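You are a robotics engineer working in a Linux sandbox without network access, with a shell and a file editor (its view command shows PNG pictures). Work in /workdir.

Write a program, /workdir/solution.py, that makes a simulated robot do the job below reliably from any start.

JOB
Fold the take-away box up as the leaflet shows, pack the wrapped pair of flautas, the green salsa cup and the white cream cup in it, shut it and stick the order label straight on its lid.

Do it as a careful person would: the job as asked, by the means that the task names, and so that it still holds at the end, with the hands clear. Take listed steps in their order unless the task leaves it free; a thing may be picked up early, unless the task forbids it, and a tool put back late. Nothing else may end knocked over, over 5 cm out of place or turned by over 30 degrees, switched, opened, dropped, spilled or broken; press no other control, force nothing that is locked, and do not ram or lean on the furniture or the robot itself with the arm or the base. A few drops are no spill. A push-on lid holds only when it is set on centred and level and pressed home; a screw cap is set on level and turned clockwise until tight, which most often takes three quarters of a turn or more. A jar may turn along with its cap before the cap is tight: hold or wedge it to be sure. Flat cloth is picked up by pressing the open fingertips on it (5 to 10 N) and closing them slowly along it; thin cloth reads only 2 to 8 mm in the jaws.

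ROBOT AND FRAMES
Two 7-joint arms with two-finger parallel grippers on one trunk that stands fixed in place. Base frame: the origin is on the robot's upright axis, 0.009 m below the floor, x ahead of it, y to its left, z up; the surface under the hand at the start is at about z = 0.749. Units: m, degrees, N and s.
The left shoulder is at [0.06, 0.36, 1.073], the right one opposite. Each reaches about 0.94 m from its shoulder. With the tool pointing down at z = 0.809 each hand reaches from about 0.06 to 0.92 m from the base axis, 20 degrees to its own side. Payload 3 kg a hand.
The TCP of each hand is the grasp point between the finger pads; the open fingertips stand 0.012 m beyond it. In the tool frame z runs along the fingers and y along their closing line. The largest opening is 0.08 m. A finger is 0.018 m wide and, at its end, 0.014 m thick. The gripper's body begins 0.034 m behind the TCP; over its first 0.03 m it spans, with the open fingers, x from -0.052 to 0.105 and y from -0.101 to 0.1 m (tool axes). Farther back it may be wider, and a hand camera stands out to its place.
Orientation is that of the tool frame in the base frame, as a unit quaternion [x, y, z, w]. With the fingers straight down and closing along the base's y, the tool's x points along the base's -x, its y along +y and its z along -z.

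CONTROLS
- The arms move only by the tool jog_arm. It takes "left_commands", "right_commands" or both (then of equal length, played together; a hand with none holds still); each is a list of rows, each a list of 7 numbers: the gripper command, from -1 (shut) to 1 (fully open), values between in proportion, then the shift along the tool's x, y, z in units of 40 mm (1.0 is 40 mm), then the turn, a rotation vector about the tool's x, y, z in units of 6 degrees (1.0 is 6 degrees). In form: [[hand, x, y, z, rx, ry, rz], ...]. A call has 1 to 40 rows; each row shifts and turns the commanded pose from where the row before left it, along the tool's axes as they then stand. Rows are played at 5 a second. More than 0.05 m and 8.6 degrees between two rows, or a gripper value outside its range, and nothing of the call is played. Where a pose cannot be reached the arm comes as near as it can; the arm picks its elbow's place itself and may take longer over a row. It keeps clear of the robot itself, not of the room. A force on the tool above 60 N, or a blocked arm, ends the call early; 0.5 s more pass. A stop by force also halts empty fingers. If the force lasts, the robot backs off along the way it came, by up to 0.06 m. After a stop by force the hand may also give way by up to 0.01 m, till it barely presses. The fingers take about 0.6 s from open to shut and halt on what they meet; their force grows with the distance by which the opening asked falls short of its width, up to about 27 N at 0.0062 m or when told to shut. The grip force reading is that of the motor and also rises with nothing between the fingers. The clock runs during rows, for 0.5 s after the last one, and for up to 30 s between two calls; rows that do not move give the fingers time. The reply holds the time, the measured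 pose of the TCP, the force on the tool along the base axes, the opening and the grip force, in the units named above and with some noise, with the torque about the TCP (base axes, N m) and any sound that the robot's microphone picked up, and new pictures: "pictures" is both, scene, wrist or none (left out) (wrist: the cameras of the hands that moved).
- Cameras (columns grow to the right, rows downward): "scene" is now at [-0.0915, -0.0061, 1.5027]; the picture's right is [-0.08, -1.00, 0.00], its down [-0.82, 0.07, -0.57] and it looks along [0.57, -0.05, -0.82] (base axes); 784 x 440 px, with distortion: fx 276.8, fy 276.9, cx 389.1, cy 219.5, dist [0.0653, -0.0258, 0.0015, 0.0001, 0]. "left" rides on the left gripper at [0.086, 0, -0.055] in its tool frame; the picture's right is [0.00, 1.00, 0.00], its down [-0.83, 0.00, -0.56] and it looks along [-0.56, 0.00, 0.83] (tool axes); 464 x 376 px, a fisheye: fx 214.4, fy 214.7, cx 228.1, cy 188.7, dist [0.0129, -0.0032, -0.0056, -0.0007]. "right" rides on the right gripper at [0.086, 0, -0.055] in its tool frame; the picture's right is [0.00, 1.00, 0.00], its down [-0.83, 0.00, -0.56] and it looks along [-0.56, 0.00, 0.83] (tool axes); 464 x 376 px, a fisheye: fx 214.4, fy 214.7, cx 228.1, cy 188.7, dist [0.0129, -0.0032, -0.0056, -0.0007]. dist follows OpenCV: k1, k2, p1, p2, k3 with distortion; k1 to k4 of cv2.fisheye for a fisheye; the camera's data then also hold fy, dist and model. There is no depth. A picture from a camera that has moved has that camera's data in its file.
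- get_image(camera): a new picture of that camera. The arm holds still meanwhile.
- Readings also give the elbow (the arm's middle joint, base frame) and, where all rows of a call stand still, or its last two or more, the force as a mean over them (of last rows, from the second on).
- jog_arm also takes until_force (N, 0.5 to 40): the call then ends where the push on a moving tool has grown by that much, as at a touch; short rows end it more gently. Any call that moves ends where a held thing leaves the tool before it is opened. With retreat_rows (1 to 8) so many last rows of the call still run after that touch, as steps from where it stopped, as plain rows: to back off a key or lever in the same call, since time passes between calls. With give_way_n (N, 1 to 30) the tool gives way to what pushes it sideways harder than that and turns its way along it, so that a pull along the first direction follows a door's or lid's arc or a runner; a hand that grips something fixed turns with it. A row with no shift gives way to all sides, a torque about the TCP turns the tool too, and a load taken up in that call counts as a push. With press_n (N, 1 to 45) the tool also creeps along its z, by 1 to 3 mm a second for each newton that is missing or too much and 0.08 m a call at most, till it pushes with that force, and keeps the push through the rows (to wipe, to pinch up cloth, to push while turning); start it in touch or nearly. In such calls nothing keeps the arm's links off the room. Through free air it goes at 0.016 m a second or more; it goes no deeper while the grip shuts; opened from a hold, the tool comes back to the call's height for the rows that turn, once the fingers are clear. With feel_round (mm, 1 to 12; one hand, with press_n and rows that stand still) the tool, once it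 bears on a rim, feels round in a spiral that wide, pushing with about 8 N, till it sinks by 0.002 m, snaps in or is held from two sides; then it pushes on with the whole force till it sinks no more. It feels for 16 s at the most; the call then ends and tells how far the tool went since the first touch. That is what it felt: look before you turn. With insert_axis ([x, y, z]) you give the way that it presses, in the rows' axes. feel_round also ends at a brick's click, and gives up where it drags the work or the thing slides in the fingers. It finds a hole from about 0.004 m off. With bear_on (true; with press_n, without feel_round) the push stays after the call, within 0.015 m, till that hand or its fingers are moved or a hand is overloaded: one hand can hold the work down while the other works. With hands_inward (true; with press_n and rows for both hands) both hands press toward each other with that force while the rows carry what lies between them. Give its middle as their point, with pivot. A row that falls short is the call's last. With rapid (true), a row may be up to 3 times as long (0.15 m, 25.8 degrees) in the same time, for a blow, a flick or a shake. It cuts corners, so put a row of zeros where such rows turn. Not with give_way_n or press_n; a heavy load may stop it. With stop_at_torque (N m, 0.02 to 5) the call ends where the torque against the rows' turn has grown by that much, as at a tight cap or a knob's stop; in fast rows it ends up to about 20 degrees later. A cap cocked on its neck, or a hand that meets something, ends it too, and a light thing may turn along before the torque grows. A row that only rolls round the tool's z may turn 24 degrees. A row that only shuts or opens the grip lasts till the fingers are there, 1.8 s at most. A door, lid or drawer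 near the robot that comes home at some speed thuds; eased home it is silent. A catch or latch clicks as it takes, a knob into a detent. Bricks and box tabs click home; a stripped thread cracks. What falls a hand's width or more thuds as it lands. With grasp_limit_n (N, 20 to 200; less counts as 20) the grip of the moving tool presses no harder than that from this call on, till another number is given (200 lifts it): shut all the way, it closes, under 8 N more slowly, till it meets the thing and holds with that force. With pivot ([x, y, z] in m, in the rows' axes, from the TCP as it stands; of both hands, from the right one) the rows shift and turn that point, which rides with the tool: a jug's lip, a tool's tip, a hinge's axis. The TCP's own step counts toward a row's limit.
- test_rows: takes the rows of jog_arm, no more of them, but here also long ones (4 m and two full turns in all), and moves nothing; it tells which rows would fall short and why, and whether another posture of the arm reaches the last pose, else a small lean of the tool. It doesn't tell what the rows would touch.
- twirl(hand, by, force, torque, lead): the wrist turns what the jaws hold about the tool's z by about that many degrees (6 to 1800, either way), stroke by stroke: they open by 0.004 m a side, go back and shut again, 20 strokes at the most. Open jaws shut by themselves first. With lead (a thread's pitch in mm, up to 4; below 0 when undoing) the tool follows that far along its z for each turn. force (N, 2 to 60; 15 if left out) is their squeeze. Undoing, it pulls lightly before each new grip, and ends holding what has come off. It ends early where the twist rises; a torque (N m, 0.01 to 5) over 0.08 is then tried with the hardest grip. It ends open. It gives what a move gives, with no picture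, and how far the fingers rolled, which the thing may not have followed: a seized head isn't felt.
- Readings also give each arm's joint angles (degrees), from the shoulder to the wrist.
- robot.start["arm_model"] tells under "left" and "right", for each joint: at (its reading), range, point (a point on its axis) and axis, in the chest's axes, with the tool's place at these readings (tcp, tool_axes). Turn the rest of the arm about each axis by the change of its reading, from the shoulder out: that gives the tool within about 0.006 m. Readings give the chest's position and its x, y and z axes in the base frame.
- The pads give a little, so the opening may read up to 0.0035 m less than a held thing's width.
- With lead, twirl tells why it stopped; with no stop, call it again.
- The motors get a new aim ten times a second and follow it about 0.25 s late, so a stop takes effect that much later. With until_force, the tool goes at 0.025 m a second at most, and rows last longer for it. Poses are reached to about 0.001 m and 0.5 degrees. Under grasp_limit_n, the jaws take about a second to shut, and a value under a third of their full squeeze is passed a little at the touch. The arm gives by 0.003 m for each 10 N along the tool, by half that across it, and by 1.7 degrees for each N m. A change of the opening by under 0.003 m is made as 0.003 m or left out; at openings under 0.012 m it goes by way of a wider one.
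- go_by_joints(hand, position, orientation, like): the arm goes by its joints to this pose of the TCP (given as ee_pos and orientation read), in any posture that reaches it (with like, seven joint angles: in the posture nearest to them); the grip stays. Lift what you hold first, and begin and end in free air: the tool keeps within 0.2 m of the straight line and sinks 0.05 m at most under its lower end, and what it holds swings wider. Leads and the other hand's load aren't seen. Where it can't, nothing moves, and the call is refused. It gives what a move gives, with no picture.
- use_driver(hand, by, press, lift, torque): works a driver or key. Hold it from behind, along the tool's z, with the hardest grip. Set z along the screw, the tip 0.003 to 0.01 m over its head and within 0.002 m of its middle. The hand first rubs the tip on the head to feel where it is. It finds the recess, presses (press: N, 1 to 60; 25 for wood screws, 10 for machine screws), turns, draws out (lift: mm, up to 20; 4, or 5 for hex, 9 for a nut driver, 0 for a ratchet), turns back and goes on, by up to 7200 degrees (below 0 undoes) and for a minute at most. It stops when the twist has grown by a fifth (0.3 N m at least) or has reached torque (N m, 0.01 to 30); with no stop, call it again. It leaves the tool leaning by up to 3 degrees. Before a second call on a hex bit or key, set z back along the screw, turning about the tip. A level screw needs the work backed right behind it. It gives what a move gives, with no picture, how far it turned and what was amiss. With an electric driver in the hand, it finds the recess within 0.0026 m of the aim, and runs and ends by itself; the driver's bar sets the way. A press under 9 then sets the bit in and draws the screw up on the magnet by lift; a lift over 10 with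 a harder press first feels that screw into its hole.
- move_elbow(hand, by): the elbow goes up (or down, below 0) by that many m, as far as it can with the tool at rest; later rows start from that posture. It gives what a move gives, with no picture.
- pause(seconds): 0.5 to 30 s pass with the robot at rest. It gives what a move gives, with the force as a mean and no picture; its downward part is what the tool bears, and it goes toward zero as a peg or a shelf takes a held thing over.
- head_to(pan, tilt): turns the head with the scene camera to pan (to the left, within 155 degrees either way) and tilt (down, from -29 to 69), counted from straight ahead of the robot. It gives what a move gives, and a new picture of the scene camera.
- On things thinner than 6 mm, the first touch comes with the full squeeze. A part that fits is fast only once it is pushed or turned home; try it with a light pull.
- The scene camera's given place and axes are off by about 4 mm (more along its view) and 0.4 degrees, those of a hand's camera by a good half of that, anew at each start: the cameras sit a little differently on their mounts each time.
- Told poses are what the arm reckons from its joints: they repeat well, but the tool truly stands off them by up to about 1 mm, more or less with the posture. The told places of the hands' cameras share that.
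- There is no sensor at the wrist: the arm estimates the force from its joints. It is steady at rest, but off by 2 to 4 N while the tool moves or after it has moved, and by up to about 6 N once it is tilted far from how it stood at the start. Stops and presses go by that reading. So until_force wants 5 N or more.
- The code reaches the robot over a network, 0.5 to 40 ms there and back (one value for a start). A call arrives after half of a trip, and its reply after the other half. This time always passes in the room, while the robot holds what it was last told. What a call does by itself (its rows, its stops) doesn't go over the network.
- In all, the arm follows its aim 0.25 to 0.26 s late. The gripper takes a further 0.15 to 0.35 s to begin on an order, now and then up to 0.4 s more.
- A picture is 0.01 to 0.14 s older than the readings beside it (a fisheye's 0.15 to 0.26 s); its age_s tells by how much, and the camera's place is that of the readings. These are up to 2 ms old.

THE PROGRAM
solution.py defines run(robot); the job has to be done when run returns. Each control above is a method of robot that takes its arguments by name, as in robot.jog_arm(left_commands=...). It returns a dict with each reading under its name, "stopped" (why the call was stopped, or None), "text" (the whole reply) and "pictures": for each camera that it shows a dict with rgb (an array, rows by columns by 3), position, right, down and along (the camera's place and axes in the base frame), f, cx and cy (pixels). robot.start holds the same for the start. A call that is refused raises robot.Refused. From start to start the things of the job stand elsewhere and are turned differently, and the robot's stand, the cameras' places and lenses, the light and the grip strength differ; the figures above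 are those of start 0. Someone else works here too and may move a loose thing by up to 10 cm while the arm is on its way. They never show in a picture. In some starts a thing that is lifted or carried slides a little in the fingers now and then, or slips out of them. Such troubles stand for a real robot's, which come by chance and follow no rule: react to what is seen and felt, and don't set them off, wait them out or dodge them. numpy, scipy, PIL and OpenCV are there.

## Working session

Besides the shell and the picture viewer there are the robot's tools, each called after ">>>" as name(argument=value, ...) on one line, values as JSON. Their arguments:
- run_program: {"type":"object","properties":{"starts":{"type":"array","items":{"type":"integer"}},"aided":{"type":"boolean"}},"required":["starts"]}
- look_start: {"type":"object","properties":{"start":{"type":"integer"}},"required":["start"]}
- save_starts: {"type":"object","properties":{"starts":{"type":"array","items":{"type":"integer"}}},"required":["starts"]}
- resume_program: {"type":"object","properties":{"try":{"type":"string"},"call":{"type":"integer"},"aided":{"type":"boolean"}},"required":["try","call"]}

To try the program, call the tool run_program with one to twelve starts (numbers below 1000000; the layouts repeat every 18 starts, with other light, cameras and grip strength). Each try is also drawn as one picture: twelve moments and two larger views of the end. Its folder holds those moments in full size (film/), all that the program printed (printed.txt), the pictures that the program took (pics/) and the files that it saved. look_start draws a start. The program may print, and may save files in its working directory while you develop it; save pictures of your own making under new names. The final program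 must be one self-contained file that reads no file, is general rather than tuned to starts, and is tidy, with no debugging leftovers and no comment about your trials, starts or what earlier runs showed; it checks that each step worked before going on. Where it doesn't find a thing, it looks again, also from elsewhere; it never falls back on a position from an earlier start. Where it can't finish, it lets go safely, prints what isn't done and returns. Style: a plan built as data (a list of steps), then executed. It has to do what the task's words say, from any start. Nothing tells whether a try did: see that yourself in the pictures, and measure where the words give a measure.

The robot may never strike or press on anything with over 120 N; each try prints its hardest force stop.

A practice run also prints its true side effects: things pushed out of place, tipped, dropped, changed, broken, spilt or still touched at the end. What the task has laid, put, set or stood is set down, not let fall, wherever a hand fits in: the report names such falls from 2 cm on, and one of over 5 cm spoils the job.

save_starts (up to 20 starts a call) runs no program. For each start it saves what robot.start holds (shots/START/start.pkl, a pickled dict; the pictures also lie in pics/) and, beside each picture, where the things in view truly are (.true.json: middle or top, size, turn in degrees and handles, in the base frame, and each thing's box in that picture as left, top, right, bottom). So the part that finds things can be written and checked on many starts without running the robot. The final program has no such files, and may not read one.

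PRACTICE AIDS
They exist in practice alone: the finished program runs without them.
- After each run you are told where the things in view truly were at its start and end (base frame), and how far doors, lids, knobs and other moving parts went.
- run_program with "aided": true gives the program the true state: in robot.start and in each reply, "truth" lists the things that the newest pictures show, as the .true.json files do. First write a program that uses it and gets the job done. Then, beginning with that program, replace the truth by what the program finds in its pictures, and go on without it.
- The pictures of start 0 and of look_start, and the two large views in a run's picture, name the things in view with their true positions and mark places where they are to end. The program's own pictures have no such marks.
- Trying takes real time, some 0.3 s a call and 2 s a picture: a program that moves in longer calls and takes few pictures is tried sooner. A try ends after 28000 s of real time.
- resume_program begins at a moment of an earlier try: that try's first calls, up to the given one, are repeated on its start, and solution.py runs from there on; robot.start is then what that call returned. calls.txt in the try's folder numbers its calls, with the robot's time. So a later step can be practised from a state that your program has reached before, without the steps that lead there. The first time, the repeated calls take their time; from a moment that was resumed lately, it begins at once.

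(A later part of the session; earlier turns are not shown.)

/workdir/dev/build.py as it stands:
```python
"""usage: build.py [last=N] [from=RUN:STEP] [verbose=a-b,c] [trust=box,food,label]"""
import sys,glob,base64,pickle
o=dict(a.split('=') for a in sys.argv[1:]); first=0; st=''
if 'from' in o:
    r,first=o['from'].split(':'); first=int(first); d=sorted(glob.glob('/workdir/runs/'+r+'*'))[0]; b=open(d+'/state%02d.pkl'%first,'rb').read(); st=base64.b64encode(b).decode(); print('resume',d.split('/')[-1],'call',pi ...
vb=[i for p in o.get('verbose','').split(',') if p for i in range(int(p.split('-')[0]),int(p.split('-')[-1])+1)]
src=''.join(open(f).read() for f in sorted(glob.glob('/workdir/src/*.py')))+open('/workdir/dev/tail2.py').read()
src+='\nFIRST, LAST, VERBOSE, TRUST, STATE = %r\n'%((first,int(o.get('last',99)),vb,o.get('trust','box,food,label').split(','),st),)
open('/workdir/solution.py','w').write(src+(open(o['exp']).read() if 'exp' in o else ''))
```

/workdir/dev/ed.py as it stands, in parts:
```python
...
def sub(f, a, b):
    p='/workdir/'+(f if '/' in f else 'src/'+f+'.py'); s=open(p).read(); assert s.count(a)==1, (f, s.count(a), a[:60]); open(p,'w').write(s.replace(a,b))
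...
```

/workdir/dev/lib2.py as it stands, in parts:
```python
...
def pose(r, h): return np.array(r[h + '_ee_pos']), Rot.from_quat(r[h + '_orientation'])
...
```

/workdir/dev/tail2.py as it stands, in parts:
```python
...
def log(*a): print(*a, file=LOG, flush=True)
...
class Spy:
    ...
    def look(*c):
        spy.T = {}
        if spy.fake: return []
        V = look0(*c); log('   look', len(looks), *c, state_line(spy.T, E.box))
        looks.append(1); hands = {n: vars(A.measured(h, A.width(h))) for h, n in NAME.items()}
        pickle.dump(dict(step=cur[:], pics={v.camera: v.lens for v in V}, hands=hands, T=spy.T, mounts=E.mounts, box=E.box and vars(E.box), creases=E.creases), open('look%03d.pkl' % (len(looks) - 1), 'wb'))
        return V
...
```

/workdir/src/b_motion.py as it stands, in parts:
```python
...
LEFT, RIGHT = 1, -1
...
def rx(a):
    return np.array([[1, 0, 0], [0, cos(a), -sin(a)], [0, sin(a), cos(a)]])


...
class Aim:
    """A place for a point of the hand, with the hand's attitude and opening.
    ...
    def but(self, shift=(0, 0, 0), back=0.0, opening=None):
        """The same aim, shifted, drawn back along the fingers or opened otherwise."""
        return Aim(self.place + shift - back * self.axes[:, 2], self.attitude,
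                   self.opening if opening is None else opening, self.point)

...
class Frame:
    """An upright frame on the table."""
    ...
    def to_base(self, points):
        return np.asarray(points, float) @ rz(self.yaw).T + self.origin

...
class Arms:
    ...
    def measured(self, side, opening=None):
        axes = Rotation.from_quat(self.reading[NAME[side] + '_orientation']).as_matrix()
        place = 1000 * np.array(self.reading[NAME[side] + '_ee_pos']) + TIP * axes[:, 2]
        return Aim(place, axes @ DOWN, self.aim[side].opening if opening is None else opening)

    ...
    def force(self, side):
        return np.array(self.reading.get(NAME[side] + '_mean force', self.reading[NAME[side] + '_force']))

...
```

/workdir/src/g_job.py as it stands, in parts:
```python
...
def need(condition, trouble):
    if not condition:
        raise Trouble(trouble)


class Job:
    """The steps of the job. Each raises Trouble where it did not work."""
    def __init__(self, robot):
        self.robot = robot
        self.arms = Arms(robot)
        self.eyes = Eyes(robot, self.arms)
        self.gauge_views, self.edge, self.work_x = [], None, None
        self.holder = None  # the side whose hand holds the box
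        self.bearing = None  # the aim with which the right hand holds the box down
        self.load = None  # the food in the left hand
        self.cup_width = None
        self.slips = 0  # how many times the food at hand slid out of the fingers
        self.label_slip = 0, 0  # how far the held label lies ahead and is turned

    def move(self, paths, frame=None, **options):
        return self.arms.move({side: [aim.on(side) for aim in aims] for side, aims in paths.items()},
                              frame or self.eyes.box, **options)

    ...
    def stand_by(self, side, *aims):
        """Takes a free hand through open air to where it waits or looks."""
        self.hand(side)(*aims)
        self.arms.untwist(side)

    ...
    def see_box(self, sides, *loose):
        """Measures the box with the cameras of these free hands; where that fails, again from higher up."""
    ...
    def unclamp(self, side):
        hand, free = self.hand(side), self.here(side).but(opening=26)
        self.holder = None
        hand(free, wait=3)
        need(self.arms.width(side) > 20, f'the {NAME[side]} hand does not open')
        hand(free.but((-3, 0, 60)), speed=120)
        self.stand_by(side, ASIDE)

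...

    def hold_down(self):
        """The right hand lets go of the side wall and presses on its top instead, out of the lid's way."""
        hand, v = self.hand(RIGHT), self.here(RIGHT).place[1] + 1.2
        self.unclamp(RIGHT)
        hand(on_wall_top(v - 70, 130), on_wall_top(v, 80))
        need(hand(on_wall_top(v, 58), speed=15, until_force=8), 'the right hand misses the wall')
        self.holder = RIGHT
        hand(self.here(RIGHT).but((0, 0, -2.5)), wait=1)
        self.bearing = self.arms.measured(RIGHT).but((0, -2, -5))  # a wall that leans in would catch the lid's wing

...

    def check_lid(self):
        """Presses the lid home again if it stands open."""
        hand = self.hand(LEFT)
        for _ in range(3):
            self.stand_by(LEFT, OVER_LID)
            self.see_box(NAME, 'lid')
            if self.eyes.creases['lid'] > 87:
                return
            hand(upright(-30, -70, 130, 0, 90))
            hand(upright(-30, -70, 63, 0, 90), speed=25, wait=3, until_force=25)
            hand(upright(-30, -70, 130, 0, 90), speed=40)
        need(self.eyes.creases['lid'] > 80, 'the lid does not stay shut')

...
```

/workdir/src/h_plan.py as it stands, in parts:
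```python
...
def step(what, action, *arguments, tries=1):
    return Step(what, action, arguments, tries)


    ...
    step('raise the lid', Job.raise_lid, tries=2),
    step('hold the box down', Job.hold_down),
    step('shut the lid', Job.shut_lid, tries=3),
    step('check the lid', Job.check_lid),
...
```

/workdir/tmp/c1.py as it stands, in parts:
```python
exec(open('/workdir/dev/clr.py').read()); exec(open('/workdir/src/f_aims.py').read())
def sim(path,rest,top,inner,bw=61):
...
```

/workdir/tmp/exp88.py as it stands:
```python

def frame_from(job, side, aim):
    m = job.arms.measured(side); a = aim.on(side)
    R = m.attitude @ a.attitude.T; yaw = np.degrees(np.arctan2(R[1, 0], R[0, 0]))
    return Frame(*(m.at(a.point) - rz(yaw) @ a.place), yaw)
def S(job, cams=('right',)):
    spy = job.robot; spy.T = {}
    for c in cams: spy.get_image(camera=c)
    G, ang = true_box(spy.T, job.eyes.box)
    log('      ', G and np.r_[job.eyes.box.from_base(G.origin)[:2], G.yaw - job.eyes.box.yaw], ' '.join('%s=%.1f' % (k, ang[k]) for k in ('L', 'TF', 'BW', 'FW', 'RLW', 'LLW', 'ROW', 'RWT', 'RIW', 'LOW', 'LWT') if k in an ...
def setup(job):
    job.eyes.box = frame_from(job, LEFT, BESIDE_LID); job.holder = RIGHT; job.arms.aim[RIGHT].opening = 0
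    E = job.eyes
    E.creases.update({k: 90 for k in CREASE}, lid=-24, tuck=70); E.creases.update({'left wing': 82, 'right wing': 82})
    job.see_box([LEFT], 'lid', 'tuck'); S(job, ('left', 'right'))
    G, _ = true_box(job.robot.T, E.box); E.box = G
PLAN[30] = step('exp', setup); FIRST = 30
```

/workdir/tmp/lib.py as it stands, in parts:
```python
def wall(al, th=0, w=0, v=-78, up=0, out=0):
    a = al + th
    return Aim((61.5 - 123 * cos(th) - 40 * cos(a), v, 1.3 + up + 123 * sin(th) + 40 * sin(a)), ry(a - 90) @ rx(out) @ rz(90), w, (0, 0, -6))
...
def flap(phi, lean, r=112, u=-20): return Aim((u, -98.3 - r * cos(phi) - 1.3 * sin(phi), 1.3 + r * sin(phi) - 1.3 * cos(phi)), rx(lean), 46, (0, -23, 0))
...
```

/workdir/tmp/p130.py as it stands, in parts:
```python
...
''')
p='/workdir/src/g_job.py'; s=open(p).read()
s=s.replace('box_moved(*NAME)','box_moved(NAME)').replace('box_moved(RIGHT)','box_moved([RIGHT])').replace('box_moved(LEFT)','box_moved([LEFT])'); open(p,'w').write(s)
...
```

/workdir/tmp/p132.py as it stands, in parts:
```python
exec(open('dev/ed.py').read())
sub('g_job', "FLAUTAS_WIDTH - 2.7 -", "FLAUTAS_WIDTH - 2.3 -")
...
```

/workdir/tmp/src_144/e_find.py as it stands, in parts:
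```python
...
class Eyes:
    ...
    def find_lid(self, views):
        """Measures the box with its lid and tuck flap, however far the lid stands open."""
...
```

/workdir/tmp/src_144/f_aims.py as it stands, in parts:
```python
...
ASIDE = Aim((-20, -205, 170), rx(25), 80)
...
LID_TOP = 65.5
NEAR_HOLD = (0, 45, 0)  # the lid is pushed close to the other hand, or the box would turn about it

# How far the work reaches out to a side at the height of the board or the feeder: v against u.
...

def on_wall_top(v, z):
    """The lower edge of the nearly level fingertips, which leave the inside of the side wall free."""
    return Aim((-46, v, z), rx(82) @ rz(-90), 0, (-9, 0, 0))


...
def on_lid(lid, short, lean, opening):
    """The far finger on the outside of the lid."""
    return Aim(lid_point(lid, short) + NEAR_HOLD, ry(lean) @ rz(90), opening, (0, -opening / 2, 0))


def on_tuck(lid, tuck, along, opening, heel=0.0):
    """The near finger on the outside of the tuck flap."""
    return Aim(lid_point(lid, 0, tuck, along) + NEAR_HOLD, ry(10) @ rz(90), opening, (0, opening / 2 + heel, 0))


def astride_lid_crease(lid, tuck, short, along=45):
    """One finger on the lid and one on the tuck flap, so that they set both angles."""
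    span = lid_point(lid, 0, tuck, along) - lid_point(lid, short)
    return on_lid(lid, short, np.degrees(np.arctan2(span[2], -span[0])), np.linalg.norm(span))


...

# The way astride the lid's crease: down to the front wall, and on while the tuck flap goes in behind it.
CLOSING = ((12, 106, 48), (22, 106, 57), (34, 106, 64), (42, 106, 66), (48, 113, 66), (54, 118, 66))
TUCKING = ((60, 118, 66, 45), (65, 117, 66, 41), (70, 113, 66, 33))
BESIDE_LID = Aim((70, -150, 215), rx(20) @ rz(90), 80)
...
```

```bash
cd /workdir && for r in 153 154; do cat runs/$r*/log.txt | sed 's/flaut.*//; s/ [LR]IW=[0-9]*//g; s/ BW=9[01]//' | cut -c1-150 | awk '/== 32/{p=1} /== 33/{p=0} p||/FAKE|TROUBLE|END/' | grep -v look; done; python dev/build.py from=134:31 last=32 verbose=32 trust=
```

```text
== 32 shut the lid @11
 t578 L[70 150 215] w80.0  :: FR[-1 -1 9] box[0 0 2] y0 t0 L=-27 LLW=81 LWT=81 RLW=81 RWT=87 TF=70 ROW=90.0 
   box [454 -20 0] moved 2 err [ 1.8 -0.6  0.2] L -27/-27 TF 69/70
 t582 R[407 -113 805] d[1 2 5] w0.0 F[0 1 16]  :: FR[0 1 16] box[0 0 2] y0 t0 L=-27 LLW=81 LWT=81 RLW=81 RWT=88 TF=70 ROW=90.4 
 t583 L[98 -45 255] w62.0  :: FR[-1 2 18] box[0 0 2] y0 t0 L=-27 LLW=81 RLW=81 RWT=88 TF=70 ROW=90.4 
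 t586 L[51 -45 176] d[-0 0 2] w62.0  :: FR[-1 1 18] box[0 0 2] y0 t0 L=-20 LLW=81 RLW=81 RWT=88 TF=117 ROW=90.4 
 t588 L[68 -45 160] w39.4  :: FR[-1 1 18] box[0 0 2] y0 t0 L=-3 LLW=81 LWT=81 RLW=81 RWT=88 TF=115 ROW=90.4 
 t590 L[68 -45 150] w47.6  :: FR[0 1 18] box[0 0 2] y0 t0 LLW=81 LWT=81 RLW=81 RWT=88 TF=116 ROW=90.4 
 t595 L[19 -45 97] w61.5  :: FR[0 1 14] box[-1 -0 2] y0 t0 L=55 LLW=88 RLW=88 RWT=95 TF=121 ROW=89.7 
 t596 L[12 -45 84] d[2 -1 3] w62.0 g4 F[1 4 7]  :: FR[0 1 14] box[-1 -0 2] y0 t0 L=66 RLW=88 RWT=95 TF=120 ROW=89.7 
 t598 L[10 -45 79] d[2 -0 1] w80.0  :: FR[-0 1 15] box[-1 -0 2] y0 t0 L=74 RLW=88 RWT=95 TF=101 ROW=89.6 
 t600 L[7 -45 65] d[3 -1 5] w79.5 F[-0 2 12]  :: FR[0 1 15] box[-1 -0 2] y0 t0 L=91 RLW=88 RWT=95 ROW=89.7 
 t601 L[7 -45 105] w80.0  :: FR[0 1 15] box[-1 -0 2] y0 t0 L=91 RLW=88 RWT=95 ROW=89.7 
 t604 L[70 150 215] d[-0 0 -2] w80.0  :: FR[-1 0 16] box[-1 -0 2] y0 t0 L=91 RLW=88 RWT=95 ROW=89.8 
   box [451 -21 0] moved 3 err [-0.2 -1.7  0.5] L 92/91 TF 100/88
 t610 R[-20 -205 170] w80.0  :: FR[1 2 1] box[0 0 2] y0 t0 L=91 RLW=88 RWT=95 ROW=89.6 
END box[0 0 2] y0 t0 L=91 RLW=88 RWT=95 ROW=89.6 
== 32 shut the lid @11
 t582 L[70 150 215] w79.9  :: FR[-1 1 11] box[0 0 0] y0 t0 L=-27 LLW=81 RLW=80 RWT=84 TF=70 ROW=90.3 
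   box [451 -21 0] moved 4 err [ 2.3 -2.5  0.2] L -25/-27 TF 66/70
 t585 R[403 -114 806] d[0 -1 3] w0.0 F[-1 -1 14]  :: FR[-1 -1 14] box[0 0 0] y0 t0 L=-27 LLW=81 RLW=80 RWT=84 TF=70 ROW=90.4 
 t587 L[97 -45 255] w61.9  :: FR[0 -1 13] box[0 0 0] y0 t0 L=-27 LLW=81 RLW=80 RWT=84 TF=70 ROW=90.4 
 t589 L[50 -45 176] d[-0 0 2] w61.9  :: FR[1 -4 13] box[0 0 0] y0 t0 L=-20 LLW=81 RLW=80 RWT=84 TF=113 ROW=90.4 
 t592 L[68 -45 160] w39.1  :: FR[1 -4 13] box[0 0 0] y0 t0 L=-4 LLW=81 RLW=80 RWT=84 TF=113 ROW=90.4 
 t593 L[68 -45 150] w47.3  :: FR[0 -3 14] box[0 0 0] y0 t0 LLW=81 RLW=80 RWT=84 TF=114 ROW=90.4 
 t597 L[19 -45 97] d[15 -1 27] w71.2 g2 stopped in row 16 (left hand): TOUCH :: FR[-0 -0 2] box[-1 0 0] y0 t0 BW=89 L=23 LLW=81 RLW=78 RWT=94 TF=105 R
TROUBLE the wings do not go in
 t600 L[463 -63 916] w62.4 g4  :: FR[-0 -0 10] box[-3 1 5] y0 t4 LLW=81 RLW=78 RWT=94 ROW=89.6 
 t603 L[70 150 215] w80.0  :: FR[-1 2 2] box[-4 0 0] y0 t0 L=5 LLW=81 RLW=78 RWT=93 TF=70 ROW=89.6 
   box [448 -20 -0] moved 3 err [ 2.5 -1.9 -0.1] L 8/5 TF 63/70
 t606 R[403 -114 806] d[1 -1 3] w0.0 F[-1 -1 11]  :: FR[-1 -1 11] box[0 0 0] y0 t0 L=5 LLW=81 RLW=78 RWT=93 TF=70 ROW=90.4 
 t609 L[16 -45 244] w62.0  :: FR[-1 -3 11] box[0 0 0] y0 t0 L=5 LLW=81 RLW=78 RWT=93 TF=70 ROW=90.4 
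 t611 L[-8 -45 152] w62.3  :: FR[-1 -3 11] box[0 0 0] y0 t0 L=19 LLW=81 RLW=78 RWT=93 TF=131 ROW=90.4 
 t614 L[21 -45 150] d[2 0 -1] w39.4  :: FR[-1 -3 13] box[0 1 1] y0 t1 L=23 LLW=81 RLW=78 RWT=94 TF=119 ROW=90.4 
 t616 L[25 -45 141] w47.0 F[2 0 6]  :: FR[-0 -4 12] box[0 1 0] y0 t0 L=23 LLW=81 RLW=77 RWT=94 TF=114 ROW=90.2 
 t618 L[19 -45 97] d[16 -0 30] w69.6 g3 stopped in row 8 (left hand): TOUCH :: FR[-0 -2 2] box[0 1 0] y0 t0 L=18 LLW=81 RLW=77 RWT=93 TF=104 ROW=90.1 
TROUBLE the wings do not go in
 t621 L[460 -63 920] w60.8 g4 F[0 -3 -6]  :: FR[0 -0 8] box[-11 2 5] y0 t5 L=-5 LLW=81 RLW=77 RWT=93 ROW=89.6 
 t623 L[70 150 215] w79.7  :: FR[-0 -0 2] box[-11 2 0] y0 t0 LLW=81 RLW=77 RWT=93 TF=73 ROW=89.6 
   box [436 -18 -0] moved 9 err [ 1.9 -2.5 -0.1] L 2/-1 TF 65/73
 t626 R[403 -114 806] d[0 0 3] w0.0 F[-1 -2 11]  :: FR[-1 -2 11] box[0 0 0] y0 t0 LLW=81 RLW=77 RWT=93 TF=73 ROW=90.2 
 t628 L[30 -45 247] w61.7  :: FR[-2 -0 11] box[0 0 0] y0 t0 LLW=81 RLW=77 RWT=93 TF=73 ROW=90.2 
 t630 L[2 -45 159] d[-1 0 2] w62.0  :: FR[-1 -1 12] box[0 0 0] y0 t0 L=10 LLW=81 RLW=77 RWT=93 TF=125 ROW=90.3 
 t632 L[31 -45 155] w39.6  :: FR[-0 -1 11] box[0 0 0] y0 t0 L=22 LLW=81 RLW=77 RWT=93 TF=115 ROW=90.3 
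 t634 L[34 -45 145] w47.8  :: FR[-1 -2 11] box[0 0 0] y0 t0 L=23 LLW=81 RLW=76 RWT=94 TF=114 ROW=90.3 
 t636 L[19 -45 97] d[14 -1 27] w67.6 g2 stopped in row 10 (left hand): TOUCH :: FR[-0 -1 3] box[-1 0 0] y0 t0 L=23 LLW=81 RLW=74 RWT=94 TF=109 ROW=89.
TROUBLE the wings do not go in
GAVE UP
 t640 L[437 -62 866] w79.7 R[403 -115 809] w20.0  :: FR[-0 -0 2] box[-1 0 0] y0 t0 L=23 LLW=81 RLW=73 RWT=94 TF=100 ROW=89.6 
 t641 L[445 -61 916] w79.6  :: FR[-0 -0 2] box[-1 0 0] y0 t0 L=7 LLW=81 RLW=73 RWT=94 TF=73 ROW=89.6 
 t644 R[403 -164 888] w20.0  :: FR[0 2 1] box[-1 0 0] y0 t0 L=7 LLW=81 RLW=73 RWT=94 TF=73 ROW=89.6 
resume 134_start74 call 394
```

>>> resume_program(try="134_start74", call=394, aided=true)

```text
start 74: the program ran to its end; ended at 621 s after 51 calls; force stops 0; side effects: none; picture: runs/155_start74/film.png
truly, at the start (base frame, m): take-away box middle [0.484, -0.249, 0.751], turned -120.0 degrees; wrapped pair of flautas middle [0.453, 0.158, 0.77], turned 64.0 degrees; take-away box inside top [0.487, -0.251, 0.753], turned -120.0 degrees; green salsa cup middle [0.526, 0.074, 0.769], turned 64.0 degrees; white cream cup middle [0.563, 0.151, 0.769], turned 64.0 degrees; order label middle [0.526, -0.589, 0.825], turned -68.0 degrees; take-away box right outer wall middle [0.418, -0.361, 0.751], turned to 0.0 degrees (shut 90.0, open 0.0); take-away box right wall top middle [0.4, -0.391, 0.751], turned to 0.0 degrees (shut 90.0, open 0.0); take-away box right back ear middle [0.501, -0.401, 0.751], turned to 0.0 degrees (shut 90.0, open 0.0); take-away box right front ear middle [0.343, -0.308, 0.751], turned to -0.0 degrees (shut 90.0, open 0.0); pink prep board middle [0.506, 0.132, 0.754], turned 64.0 degrees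; take-away box back wall middle [0.564, -0.296, 0.751], turned to -0.0 degrees (shut 90.0, open 0.0); take-away box front wall middle [0.404, -0.202, 0.751], turned to 0.0 degrees (shut 90.0, open 0.0); take-away box right inner wall middle [0.383, -0.42, 0.751], turned to 0.0 degrees (shut 90.0, open 0.0); take-away box left front ear middle [0.467, -0.097, 0.751], turned to -0.0 degrees (shut 90.0, open 0.0); take-away box right lid wing middle [0.588, -0.438, 0.751], turned to 0.0 degrees (shut 90.0, open 0.0)
truly, at the end (base frame, m): order label middle [0.526, -0.589, 0.825], turned -68.0 degrees; take-away box right wall top middle [0.447, -0.222, 0.814], turned to 94.1 degrees (shut 90.0, open 0.0); take-away box left wall top middle [0.447, -0.032, 0.815], turned to 87.6 degrees (shut 90.0, open 0.0); take-away box right outer wall middle [0.447, -0.226, 0.783], turned to 89.6 degrees (shut 90.0, open 0.0); take-away box right lid wing middle [0.448, -0.215, 0.789], turned to 88.0 degrees (shut 90.0, open 0.0); take-away box right inner wall middle [0.447, -0.219, 0.783], turned to 86.3 degrees (shut 90.0, open 0.0); take-away box left lid wing middle [0.448, -0.04, 0.789], turned to 89.1 degrees (shut 90.0, open 0.0); take-away box left outer wall middle [0.447, -0.029, 0.783], turned to 89.6 degrees (shut 90.0, open 0.0); take-away box left inner wall middle [0.447, -0.036, 0.784], turned to 91.7 degrees (shut 90.0, open 0.0); take-away box lid middle [0.448, -0.127, 0.812], turned to 91.0 degrees (shut 90.0, open 0.0); take-away box back wall middle [0.508, -0.127, 0.783], turned to 91.1 degrees (shut 90.0, open 0.0); pink prep board middle [0.506, 0.132, 0.754], turned 64.0 degrees; take-away box tuck flap middle [0.388, -0.127, 0.782], turned to 88.6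 degrees (shut 90.0, open 0.0); take-away box front wall middle [0.385, -0.127, 0.783], turned to 89.2 degrees (shut 90.0, open 0.0); label feeder middle [0.55, -0.579, 0.787], turned -68.0 degrees; striped tortilla cloth middle [0.74, 0.321, 0.768], its own corners [[0.844, 0.279, 0.754], [0.797, 0.362, 0.757], [0.691, 0.297, 0.758], [0.777, 0.315, 0.772]], 19% lying open
truly, parts that move: take-away box right outer wall turns from 90 (shut) to 0 (open) degrees: 0 at the start, 0 to 90.6 on the way, 89.6 at the end; take-away box right wall top turns from 90 (shut) to 0 (open) degrees: 0 at the start, 0 to 99.5 on the way, 94.1 at the end; take-away box right back ear turns from 90 (shut) to 0 (open) degrees: 0 at the start, 0 to 131.9 on the way, 89.6 at the end; take-away box right front ear turns from 90 (shut) to 0 (open) degrees: -0 at the start, -0 to 138.7 on the way, 89.5 at the end; take-away box back wall turns from 90 (shut) to 0 (open) degrees: -0 at the start, -0 to 135.1 on the way, 91.1 at the end; take-away box front wall turns from 90 (shut) to 0 (open) degrees: 0 at the start, -14.3 to 89.9 on the way, 89.2 at the end; take-away box right inner wall turns from 90 (shut) to 0 (open) degrees: 0 at the start, 0 to 110.9 on the way, 86.3 at the end; take-away box left front ear turns from 90 (shut) to 0 (open) degrees: -0 at the start, -0 to 141.1 on the way, 89.5 at the end
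```

```bash
cd /workdir && for r in 155; do cat runs/$r*/log.txt | sed 's/flaut.*//; s/ [LR]IW=[0-9]*//g; s/ BW=9[01]//' | cut -c1-150 | awk '/== 32/{p=1} /== 33/{p=0} p||/FAKE|TROUBLE|END/' | grep -v look; done
```

```text
== 32 shut the lid @400
 t586 L[70 150 215] w79.6  :: FR[0 0 12] box[1 2 1] y0 t0 LLW=80 RLW=81 RWT=88 TF=70 ROW=90.3 
   box [450 -128 1] moved 4 err [ 2.  -1.   1.1] L -25/nan TF 63/70
 t589 R[401 -221 819] d[2 0 5] w0.0 F[0 1 19]  :: FR[0 1 19] box[-2 1 1] y-1 t0 LLW=80 RLW=81 RWT=88 TF=70 ROW=90.4 
 t591 L[96 -45 260] w61.6  :: FR[0 1 20] box[-2 1 1] y-1 t0 L=-29 RLW=81 RWT=88 TF=70 ROW=90.4 
 t594 L[45 -45 175] w61.6 F[2 1 7]  :: FR[0 0 20] box[-2 1 1] y-1 t0 L=-22 LLW=80 RLW=81 RWT=88 TF=116 ROW=90.4 
 t596 L[68 -45 160] d[0 -0 2] w40.3 g3 F[0 2 5]  :: FR[0 1 20] box[-2 1 1] y-1 t0 L=-7 LLW=80 RLW=81 RWT=88 TF=110 ROW=90.4 
 t598 L[68 -45 150] w47.5 F[-1 1 6]  :: FR[0 1 20] box[-2 1 1] y-1 t0 L=-3 LLW=80 RLW=81 RWT=88 TF=113 ROW=90.4 
 t603 L[19 -45 97] d[-1 -0 2] w61.5 F[-4 1 8]  :: FR[0 1 18] box[-2 1 1] y-1 t0 L=52 RLW=88 RWT=94 TF=120 ROW=90.0 
 t604 L[12 -45 84] d[-1 -0 4] w61.7 g2 F[-1 4 12]  :: FR[1 1 18] box[-1 1 1] y-1 t0 L=65 RLW=88 RWT=94 TF=117 ROW=90.1 
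 t606 L[10 -45 79] d[2 0 2] w80.0 F[5 -1 4]  :: FR[-0 1 19] box[-2 1 1] y-1 t0 L=71 RLW=88 RWT=94 TF=102 ROW=90.1 
 t608 L[7 -45 65] d[2 0 5] w79.3 F[-1 5 10]  :: FR[-1 1 19] box[-3 1 1] y-1 t0 L=91 RLW=88 RWT=94 ROW=90.2 
 t610 L[7 -45 105] w79.7  :: FR[-1 1 19] box[-3 1 1] y-1 t0 L=91 RLW=88 RWT=94 ROW=90.2 
 t613 L[70 150 215] d[-1 -2 -1] w79.7  :: FR[-1 1 19] box[-3 1 1] y-1 t0 L=91 RLW=88 RWT=94 ROW=90.1 
   box [448 -129 -0] moved 3 err [ 1.4 -1.6 -0.3] L 91/91 TF 100/89
 t621 R[-20 -205 170] w80.0  :: FR[1 -1 -0] box[-1 2 1] y0 t0 LWT=88 RLW=88 RWT=94 ROW=89.6 
END box[-1 2 1] y0 t0 L=91 LWT=88 RLW=88 RWT=94 ROW=89.6 
```

```bash
cd /workdir
python - <<'E'
exec(open('dev/ed.py').read())
s=open('src/g_job.py').read()
a=s.index('    def hold_down(self):'); b=s.index('    def check_lid(self):')
s=s[:a]+'''    def lid_hand(self, v):
        """The left hand, with its aims moved so far to the left."""
        return self.hand(LEFT, Frame(*self.eyes.box.to_base((0, v, 0)), self.eyes.box.yaw))

    def lower_lid(self):
        """Sets the fingers astride the lid's front crease and leads the wings in. A held wall would catch them."""
        hand, lid, tuck = self.lid_hand(MID_LID), self.eyes.creases['lid'], self.eyes.creases['tuck']
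        above = on_tuck(lid, tuck, 51, 62, 13.5).but((14, 0, 16))
        hand(above.but((0, 0, 30)))
        hand(above, on_tuck(lid + 3, 90, 51, 62, 13.5), on_tuck(lid + 8, 112, 51, 62, 13.5), speed=60)
        hand(on_tuck(-8, 114, 39, 55), astride_lid_crease(-3, 112, 24, 39), speed=40, ease=True, wait=2)
        hand(astride_lid_crease(-3, 112, 34), speed=40, ease=True)
        self.unclamp(RIGHT)
        jammed = hand(*[astride_lid_crease(*pose) for pose in LOWERING], speed=25, ease=True, until_force=28)
        need(not jammed, 'the wings do not go in')
        self.eyes.creases.update({'lid': 42, 'tuck': 106, 'back': 90, 'left wing': 88, 'right wing': 88})
        self.astride = True

    def hold_down(self):
        """The right hand presses on the top of the side wall, out of the lid's way."""
        hand = self.hand(RIGHT)
        self.stand_by(RIGHT, ASIDE)
        self.see_box([RIGHT], 'lid', 'tuck')
        hand(on_wall_top(130, 70), on_wall_top(80))
        need(hand(on_wall_top(58), speed=15, until_force=8), 'the right hand misses the wall')
        hand(self.here(RIGHT).but((0, 0, -2.5)), wait=1)
        self.holder, self.bearing = RIGHT, self.arms.measured(RIGHT).but((0, -1, -5))

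    def see_lid(self):
        """Tells the angles of the lid and the tuck flap."""
        here = self.here(LEFT)
        self.stand_by(LEFT, here.but((0, 0, BESIDE_LID.place[2] - here.place[2])), BESIDE_LID)
        self.eyes.find_lid(self.eyes.look('left', 'right'))
        return self.eyes.creases['lid'], self.eyes.creases['tuck']

    def tuck_in(self, hand, lid):
        """The hand, astride the lid's front crease, keeps the tuck flap bent till it is inside the front wall."""
        way = [astride_lid_crease(*pose) for pose in LOWERING + BENDING if pose[0] > min(lid + 5, 50)]
        need(not hand(*way, speed=25, ease=True, wait=1, until_force=28), 'the lid does not go down')
        jammed = hand(*[astride_lid_crease(*pose) for pose in TUCKING], speed=25, ease=True, until_force=20)
        need(not jammed and self.arms.force(LEFT)[2] < 19, 'the tuck flap does not go in')
        hand(astride_lid_crease(74, 109, 66, 26), on_lid(76, 66, -3, 80), speed=25, ease=True)

    def shut_lid(self):
        """If it has to begin anew, the hand pushes close to the other one, or the box would turn about that."""
        astride, self.astride = self.astride, False
        lid, tuck = (LOWERING[-1][0] - 6, None) if astride else self.see_lid()
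        hand = self.lid_hand(MID_LID if astride else NEAR_HOLD)
        self.arms.move({RIGHT: [self.bearing]}, wait=1)
        if astride:
            self.tuck_in(hand, lid)
        elif lid < 60:
            start = astride_lid_crease(lid, tuck, 30)
            hand(start.but(back=70), start.but(back=20), speed=150)
            hand(start, astride_lid_crease(lid + 4, 100, 50), speed=35, ease=True)
            self.tuck_in(hand, lid + 4)
        else:
            hand(*[on_lid(lid, 66, -3, 80).but((0, 0, up)) for up in (70, 15)], speed=150)
        jammed = hand(*[on_lid(lid, 65, lean, 80) for lid, lean in ((81, 4), (85, 14), (91, 24))],
                      speed=25, wait=2, until_force=30)
        hand(on_lid(91, 65, 24, 80).but((0, 0, 40)), speed=40)
        need(not jammed, 'the lid does not go down')
        need(self.see_lid()[0] > 80, 'the lid springs open')
        self.eyes.creases.update({'lid': 90, 'tuck': 90, 'left wing': 90, 'right wing': 90})
        self.holder = None
        self.stand_by(RIGHT, on_wall_top(90, 6), on_wall_top(130, 70), ASIDE)

'''+s[b:]
s=s.replace("        lid, tuck = (LOWERING[-1][0] - 6, None) if astride else self.see_lid()","        lid, tuck = LOWERING[-2][:2] if astride else self.see_lid()")
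s=s.replace("        self.load = None  # the food in the left hand\n","        self.astride = False  # whether the left hand holds the lid\n        self.load = None  # the food in the left hand\n")
open('src/g_job.py','w').write(s)
sub('f_aims',"NEAR_HOLD = (0, 45, 0)  # the lid is pushed close to the other hand, or the box would turn about it\n","MID_LID, NEAR_HOLD = 10, -45  # how far left of its middle the lid is pushed\n")
s=open('src/f_aims.py').read().replace(" + NEAR_HOLD","")
s=s.replace("def on_wall_top(v, z):","def on_wall_top(z, out=0):").replace("Aim((-46, v, z), rx(82)","Aim((-46, -94.5 - out, z), rx(82)")
s=s.replace('''# The way astride the lid's crease: down to the front wall, and on while the tuck flap goes in behind it.
CLOSING = ((12, 106, 48), (22, 106, 57), (34, 106, 64), (42, 106, 66), (48, 113, 66), (54, 118, 66))
''','''# The way astride the lid's crease: till the wings are in, over the front wall, and while the tuck flap goes in behind it.
LOWERING = ((12, 106, 48), (22, 106, 57), (34, 106, 64), (42, 106, 66))
BENDING = ((48, 113, 66), (54, 118, 66))
''')
open('src/f_aims.py','w').write(s)
sub('h_plan',"    step('hold the box down', Job.hold_down),\n","    step('lower the lid', Job.lower_lid),\n    step('hold the box down', Job.hold_down, tries=3),\n")
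E
python dev/build.py last=33 verbose=31-33 trust=box exp=tmp/exp88.py
```

```text
(no output)
```

>>> resume_program(try="144_start88", call=390, aided=true)

```text
start 88: the program ran to its end; ended at 615 s after 58 calls; force stops 0; side effects: none; picture: runs/156_start88/film.png
truly, at the start (base frame, m): take-away box middle [0.429, -0.102, 0.738], turned -96.0 degrees; wrapped pair of flautas middle [0.469, 0.309, 0.757], turned -12.0 degrees; take-away box inside top [0.433, -0.103, 0.739], turned -96.0 degrees; green salsa cup middle [0.41, 0.23, 0.758], turned -12.0 degrees; white cream cup middle [0.49, 0.213, 0.758], turned -12.0 degrees; order label middle [0.426, -0.557, 0.811], turned -72.0 degrees; take-away box right lid wing middle [0.602, -0.232, 0.738], turned to 0.0 degrees (shut 90.0, open 0.0); pink prep board middle [0.458, 0.258, 0.74], turned -12.0 degrees; take-away box right back ear middle [0.507, -0.234, 0.738], turned to 0.0 degrees (shut 90.0, open 0.0); take-away box left inner wall middle [0.451, 0.096, 0.738], turned to 0.0 degrees (shut 90.0, open 0.0); take-away box lid middle [0.613, -0.122, 0.738], turned to -0.0 degrees (shut 90.0, open 0.0); take-away box tuck flap middle [0.7, -0.132, 0.738], turned to -0.0 degrees (shut 90.0, open 0.0); take-away box left wall top middle [0.447, 0.062, 0.738], turned to 0.0 degrees (shut 90.0, open 0.0); take-away box back wall middle [0.522, -0.112, 0.738], turned to -0.0 degrees (shut 90.0, open 0.0); take-away box right wall top middle [0.412, -0.266, 0.738], turned to 0.0 degrees (shut 90.0, open 0.0); take-away box left outer wall middle [0.443, 0.027, 0.738], turned to 0.0 degrees (shut 90.0, open 0.0)
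truly, at the end (base frame, m): green salsa cup middle [0.422, -0.071, 0.753], turned 21.0 degrees; order label middle [0.426, -0.557, 0.811], turned -72.0 degrees; take-away box right wall top middle [0.448, -0.111, 0.801], turned to 94.8 degrees (shut 90.0, open 0.0); take-away box right lid wing middle [0.445, -0.103, 0.782], turned to 88.9 degrees (shut 90.0, open 0.0); take-away box right outer wall middle [0.448, -0.114, 0.77], turned to 89.6 degrees (shut 90.0, open 0.0); take-away box left wall top middle [0.436, 0.079, 0.801], turned to 91.1 degrees (shut 90.0, open 0.0); take-away box right inner wall middle [0.447, -0.107, 0.769], turned to 84.5 degrees (shut 90.0, open 0.0); take-away box left lid wing middle [0.434, 0.071, 0.782], turned to 88.9 degrees (shut 90.0, open 0.0); take-away box left outer wall middle [0.436, 0.083, 0.77], turned to 89.6 degrees (shut 90.0, open 0.0); take-away box left inner wall middle [0.436, 0.075, 0.77], turned to 88.3 degrees (shut 90.0, open 0.0); take-away box lid middle [0.442, -0.016, 0.805], turned to 84.9 degrees (shut 90.0, open 0.0); take-away box back wall middle [0.502, -0.012, 0.769], turned to 91.2 degrees (shut 90.0, open 0.0); take-away box tuck flap middle [0.383, -0.02, 0.781], turned to 94.3 degrees (shut 90.0, open 0.0); pink prep board middle [0.458, 0.258, 0.74], turned -12.0 degrees; take-away box front wall middle [0.38, -0.02, 0.769], turned to 89.5 degrees (shut 90.0, open 0.0); label feeder middle [0.451, -0.549, 0.774], turned -72.0 degrees
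truly, parts that move: take-away box right lid wing turns from 90 (shut) to 0 (open) degrees: 0 at the start, 0 to 88.9 on the way, 88.9 at the end; take-away box right back ear turns from 90 (shut) to 0 (open) degrees: 0 at the start, 0 to 0 on the way, 0 at the end; take-away box left inner wall turns from 90 (shut) to 0 (open) degrees: 0 at the start, 0 to 89.2 on the way, 88.3 at the end; take-away box lid turns from 90 (shut) to 0 (open) degrees: -0 at the start, -27.1 to 85 on the way, 84.9 at the end; take-away box tuck flap turns from 90 (shut) to 0 (open) degrees: -0 at the start, -0 to 121.9 on the way, 94.3 at the end; take-away box left wall top turns from 90 (shut) to 0 (open) degrees: 0 at the start, 0 to 91.1 on the way, 91.1 at the end; take-away box back wall turns from 90 (shut) to 0 (open) degrees: -0 at the start, -0 to 91.2 on the way, 91.2 at the end; take-away box right wall top turns from 90 (shut) to 0 (open) degrees: 0 at the start, 0 to 94.9 on the way, 94.8 at the end
```

```bash
cd /workdir && cat > dev/lid.sh <<'E'
cat /workdir/runs/$1*/log.txt | sed 's/flaut.*//; s/ [LR]IW=[0-9]*//g; s/ BW=9[01]//; s/ LWT=[0-9]*//' | cut -c1-150 | awk '/== 31/{p=1} /== 34/{p=0} p||/TROUBLE|END/' | grep -v "look\|by joints" | tail -n +${2:-5}
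E
sh dev/lid.sh 156; python dev/build.py from=134:31 last=33 verbose=31-33 trust=
```

```text
 t576 L[68 0 150] w47.3  :: box[0 0 0] y0 t0 LLW=81 RWT=84 TF=112 
 t579 R[-39 -96 32] w26.5  :: box[0 0 0] y0 t0 LLW=81 RWT=84 TF=112 
 t580 R[-42 -96 92] w26.5  :: box[0 0 0] y0 t0 LLW=81 RLW=80 RWT=84 TF=112 
 t581 R[-20 -205 170] w79.7  :: box[0 0 0] y0 t0 LLW=81 RLW=80 RWT=84 TF=112 
 t588 L[27 0 105] d[0 -1 2] w70.3 F[-0 -1 7]  :: box[-1 0 0] y0 t0 L=37 LLW=87 RLW=87 RWT=95 TF=109 
== 32 hold the box down @21
 t588 R[-20 -205 170] w79.7  :: box[-1 0 0] y0 t0 L=37 LLW=87 RLW=87 RWT=95 TF=109 
   box [447 -18 0] moved 2 err [-1.2  0.2  0.2] L 38/37 TF 106/109
 t593 R[-46 -94 80] w0.0  :: box[1 -0 0] y-0 t0 L=38 LLW=87 RLW=87 RWT=95 TF=109 
 t595 R[-46 -94 58] d[-1 0 6] w0.0 stopped in row 8 (right hand): TOUCH :: box[1 -0 0] y-0 t0 L=37 LLW=87 RLW=87 RWT=95 TF=109 
 t596 R[-47 -93 71] d[0 0 2] w0.0 F[-1 2 12]  :: box[1 -0 0] y-0 t0 L=37 LLW=87 RLW=87 RWT=95 TF=109 
== 33 shut the lid @31
 t597 R[401 -112 806] d[-0 1 5] w0.0 F[-2 4 20]  :: FR[-2 4 20] box[1 -0 0] y-0 t0 L=37 LLW=87 RLW=86 RWT=95 TF=109 ROW=89.6 
 t599 L[19 0 97] w61.0  :: FR[-1 3 20] box[-1 1 0] y1 t0 L=52 LLW=88 RLW=88 RWT=95 TF=122 ROW=89.6 
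 t601 L[12 0 84] d[2 1 4] w63.1 g4  :: FR[0 4 17] box[-3 1 0] y2 t0 L=63 LLW=88 RLW=88 RWT=95 TF=120 ROW=89.6 
 t603 L[10 0 79] d[5 1 4] w80.0 F[8 0 2]  :: FR[-1 2 19] box[-4 2 0] y3 t0 L=66 RLW=88 RWT=95 TF=104 ROW=89.6 
 t604 L[7 0 65] d[4 1 7] w79.1 F[2 7 14]  :: FR[-1 3 18] box[-5 2 0] y3 t0 L=85 RWT=95 TF=94 ROW=89.6 
 t607 L[7 0 105] w79.6  :: FR[-1 3 19] box[-5 2 0] y3 t0 L=85 RWT=95 TF=94 ROW=89.6 
 t609 L[70 150 215] w79.6  :: FR[-2 -1 19] box[-5 2 0] y4 t0 L=85 RWT=95 TF=94 ROW=89.7 
   box [443 -17 3] moved 7 err [ 0.7 -1.2 -0.6] L 86/85 TF 82/94
 t615 R[-20 -205 170] w79.7  :: FR[-2 -0 -0] box[0 0 0] y0 t0 L=85 RWT=95 TF=94 ROW=89.6 
END box[0 0 0] y0 t0 L=85 RWT=95 TF=94 ROW=89.6 
resume 134_start74 call 394
```

>>> resume_program(try="134_start74", call=394, aided=true)

```text
start 74: the program ran to its end; ended at 620 s after 53 calls; force stops 0; side effects: none; picture: runs/157_start74/film.png
truly, at the start (base frame, m): take-away box middle [0.484, -0.249, 0.751], turned -120.0 degrees; wrapped pair of flautas middle [0.453, 0.158, 0.77], turned 64.0 degrees; take-away box inside top [0.487, -0.251, 0.753], turned -120.0 degrees; green salsa cup middle [0.526, 0.074, 0.769], turned 64.0 degrees; white cream cup middle [0.563, 0.151, 0.769], turned 64.0 degrees; order label middle [0.526, -0.589, 0.825], turned -68.0 degrees; take-away box right outer wall middle [0.418, -0.361, 0.751], turned to 0.0 degrees (shut 90.0, open 0.0); take-away box right wall top middle [0.4, -0.391, 0.751], turned to 0.0 degrees (shut 90.0, open 0.0); take-away box right back ear middle [0.501, -0.401, 0.751], turned to 0.0 degrees (shut 90.0, open 0.0); take-away box right front ear middle [0.343, -0.308, 0.751], turned to -0.0 degrees (shut 90.0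, open 0.0); pink prep board middle [0.506, 0.132, 0.754], turned 64.0 degrees; take-away box back wall middle [0.564, -0.296, 0.751], turned to -0.0 degrees (shut 90.0, open 0.0); take-away box front wall middle [0.404, -0.202, 0.751], turned to 0.0 degrees (shut 90.0, open 0.0); take-away box right inner wall middle [0.383, -0.42, 0.751], turned to 0.0 degrees (shut 90.0, open 0.0); take-away box left front ear middle [0.467, -0.097, 0.751], turned to -0.0 degrees (shut 90.0, open 0.0); take-away box right lid wing middle [0.588, -0.438, 0.751], turned to 0.0 degrees (shut 90.0, open 0.0)
truly, at the end (base frame, m): order label middle [0.526, -0.589, 0.825], turned -68.0 degrees; take-away box right wall top middle [0.455, -0.219, 0.815], turned to 88.1 degrees (shut 90.0, open 0.0); take-away box left wall top middle [0.466, -0.029, 0.815], turned to 87.3 degrees (shut 90.0, open 0.0); take-away box right outer wall middle [0.455, -0.222, 0.783], turned to 89.6 degrees (shut 90.0, open 0.0); take-away box right lid wing middle [0.456, -0.211, 0.789], turned to 89.1 degrees (shut 90.0, open 0.0); take-away box right inner wall middle [0.455, -0.215, 0.784], turned to 91.2 degrees (shut 90.0, open 0.0); take-away box left lid wing middle [0.466, -0.036, 0.789], turned to 89.1 degrees (shut 90.0, open 0.0); take-away box left outer wall middle [0.466, -0.025, 0.783], turned to 89.6 degrees (shut 90.0, open 0.0); take-away box left inner wall middle [0.466, -0.032, 0.784], turned to 92.0 degrees (shut 90.0, open 0.0); take-away box lid middle [0.461, -0.124, 0.812], turned to 91.1 degrees (shut 90.0, open 0.0); take-away box back wall middle [0.521, -0.127, 0.783], turned to 91.1 degrees (shut 90.0, open 0.0); pink prep board middle [0.506, 0.132, 0.754], turned 64.0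 degrees; take-away box front wall middle [0.399, -0.12, 0.783], turned to 89.3 degrees (shut 90.0, open 0.0); label feeder middle [0.55, -0.579, 0.787], turned -68.0 degrees; striped tortilla cloth middle [0.74, 0.321, 0.768], its own corners [[0.844, 0.279, 0.754], [0.797, 0.362, 0.757], [0.691, 0.297, 0.758], [0.777, 0.315, 0.772]], 19% lying open
truly, parts that move: take-away box right outer wall turns from 90 (shut) to 0 (open) degrees: 0 at the start, 0 to 90.2 on the way, 89.6 at the end; take-away box right wall top turns from 90 (shut) to 0 (open) degrees: 0 at the start, 0 to 89.3 on the way, 88.1 at the end; take-away box right back ear turns from 90 (shut) to 0 (open) degrees: 0 at the start, 0 to 0 on the way, 0 at the end; take-away box right front ear turns from 90 (shut) to 0 (open) degrees: -0 at the start, -0 to 89.5 on the way, 89.5 at the end; take-away box back wall turns from 90 (shut) to 0 (open) degrees: -0 at the start, -0 to 91.2 on the way, 91.1 at the end; take-away box front wall turns from 90 (shut) to 0 (open) degrees: 0 at the start, 0 to 89.6 on the way, 89.3 at the end; take-away box right inner wall turns from 90 (shut) to 0 (open) degrees: 0 at the start, 0 to 91.3 on the way, 91.2 at the end; take-away box left front ear turns from 90 (shut) to 0 (open) degrees: -0 at the start, -0 to 89.5 on the way, 89.5 at the end
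```

```bash
cd /workdir && sh dev/lid.sh 157
```

```text
 t582 L[68 0 150] w47.6  :: box[-1 3 2] y0 t0 LLW=80 RLW=81 TF=114 
 t583 R[-37 -94 32] w26.5  :: box[0 3 1] y1 t0 LLW=80 RLW=81 RWT=88 TF=114 
 t585 R[-40 -94 92] w26.5  :: box[0 4 1] y1 t0 LLW=80 RLW=81 RWT=88 TF=114 
 t587 R[-20 -205 170] w80.0  :: box[1 3 1] y0 t0 LLW=80 RLW=81 RWT=88 TF=114 
 t591 L[27 0 105] w70.7 F[0 -0 9]  :: box[8 4 1] y0 t0 L=45 LLW=88 RLW=88 RWT=88 TF=98 
== 32 hold the box down @410
 t592 R[-20 -205 170] w80.0  :: box[8 4 1] y0 t0 L=45 LLW=88 RLW=88 RWT=88 TF=98 
   box [457 -127 -1] moved 10 err [ 0.8 -1.8 -0.8] L 47/45 TF 108/98
 t597 R[-46 -94 80] w0.0  :: box[-1 2 1] y-0 t0 L=46 LLW=88 RLW=88 RWT=88 TF=97 
 t599 R[-46 -94 58] d[-0 0 7] w0.0 stopped in row 7 (right hand): TOUCH :: box[-1 2 1] y-0 t0 L=46 LLW=88 RLW=88 RWT=88 TF=97 
 t600 R[-46 -93 72] d[0 0 2] w0.0 F[1 1 10]  :: box[-1 2 1] y-0 t0 L=46 LLW=88 RLW=88 RWT=88 TF=97 
== 33 shut the lid @420
 t601 R[410 -220 819] d[0 0 5] w0.0 F[1 1 21]  :: FR[1 1 21] box[-1 2 1] y-0 t0 L=46 LLW=88 RWT=88 TF=97 ROW=90.2 
 t603 L[19 0 97] w62.1  :: FR[1 -1 15] box[5 2 1] y-3 t0 L=56 LLW=88 RLW=88 RWT=88 TF=114 ROW=89.7 
 t604 L[12 0 84] d[2 1 3] w62.9 g4 F[1 4 8]  :: FR[1 -0 15] box[7 2 1] y-4 t0 L=67 RWT=88 TF=108 ROW=90.0 
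 t606 L[10 0 79] w80.0  :: FR[0 -0 15] box[5 3 1] y-3 t0 L=75 RWT=88 TF=101 ROW=89.6 
 t608 L[7 0 65] d[2 -1 4] w79.6 F[-2 4 10]  :: FR[1 -0 15] box[4 3 1] y-2 t0 L=91 RWT=88 ROW=89.7 
 t610 L[7 0 105] w80.0  :: FR[1 -0 16] box[4 3 1] y-2 t0 L=91 RWT=88 ROW=89.7 
 t613 L[70 150 215] d[-0 -0 -3] w80.0  :: FR[0 0 15] box[4 3 1] y-2 t0 L=91 RWT=88 ROW=89.8 
   box [460 -126 -4] moved 6 err [-1.1 -2.  -1. ] L 102/91 TF 90/88
 t620 R[-20 -205 170] w79.7  :: FR[-1 -0 -1] box[0 2 1] y1 t0 L=91 RWT=88 ROW=89.6 
END box[0 2 1] y1 t0 L=91 RWT=88 ROW=89.6 
```

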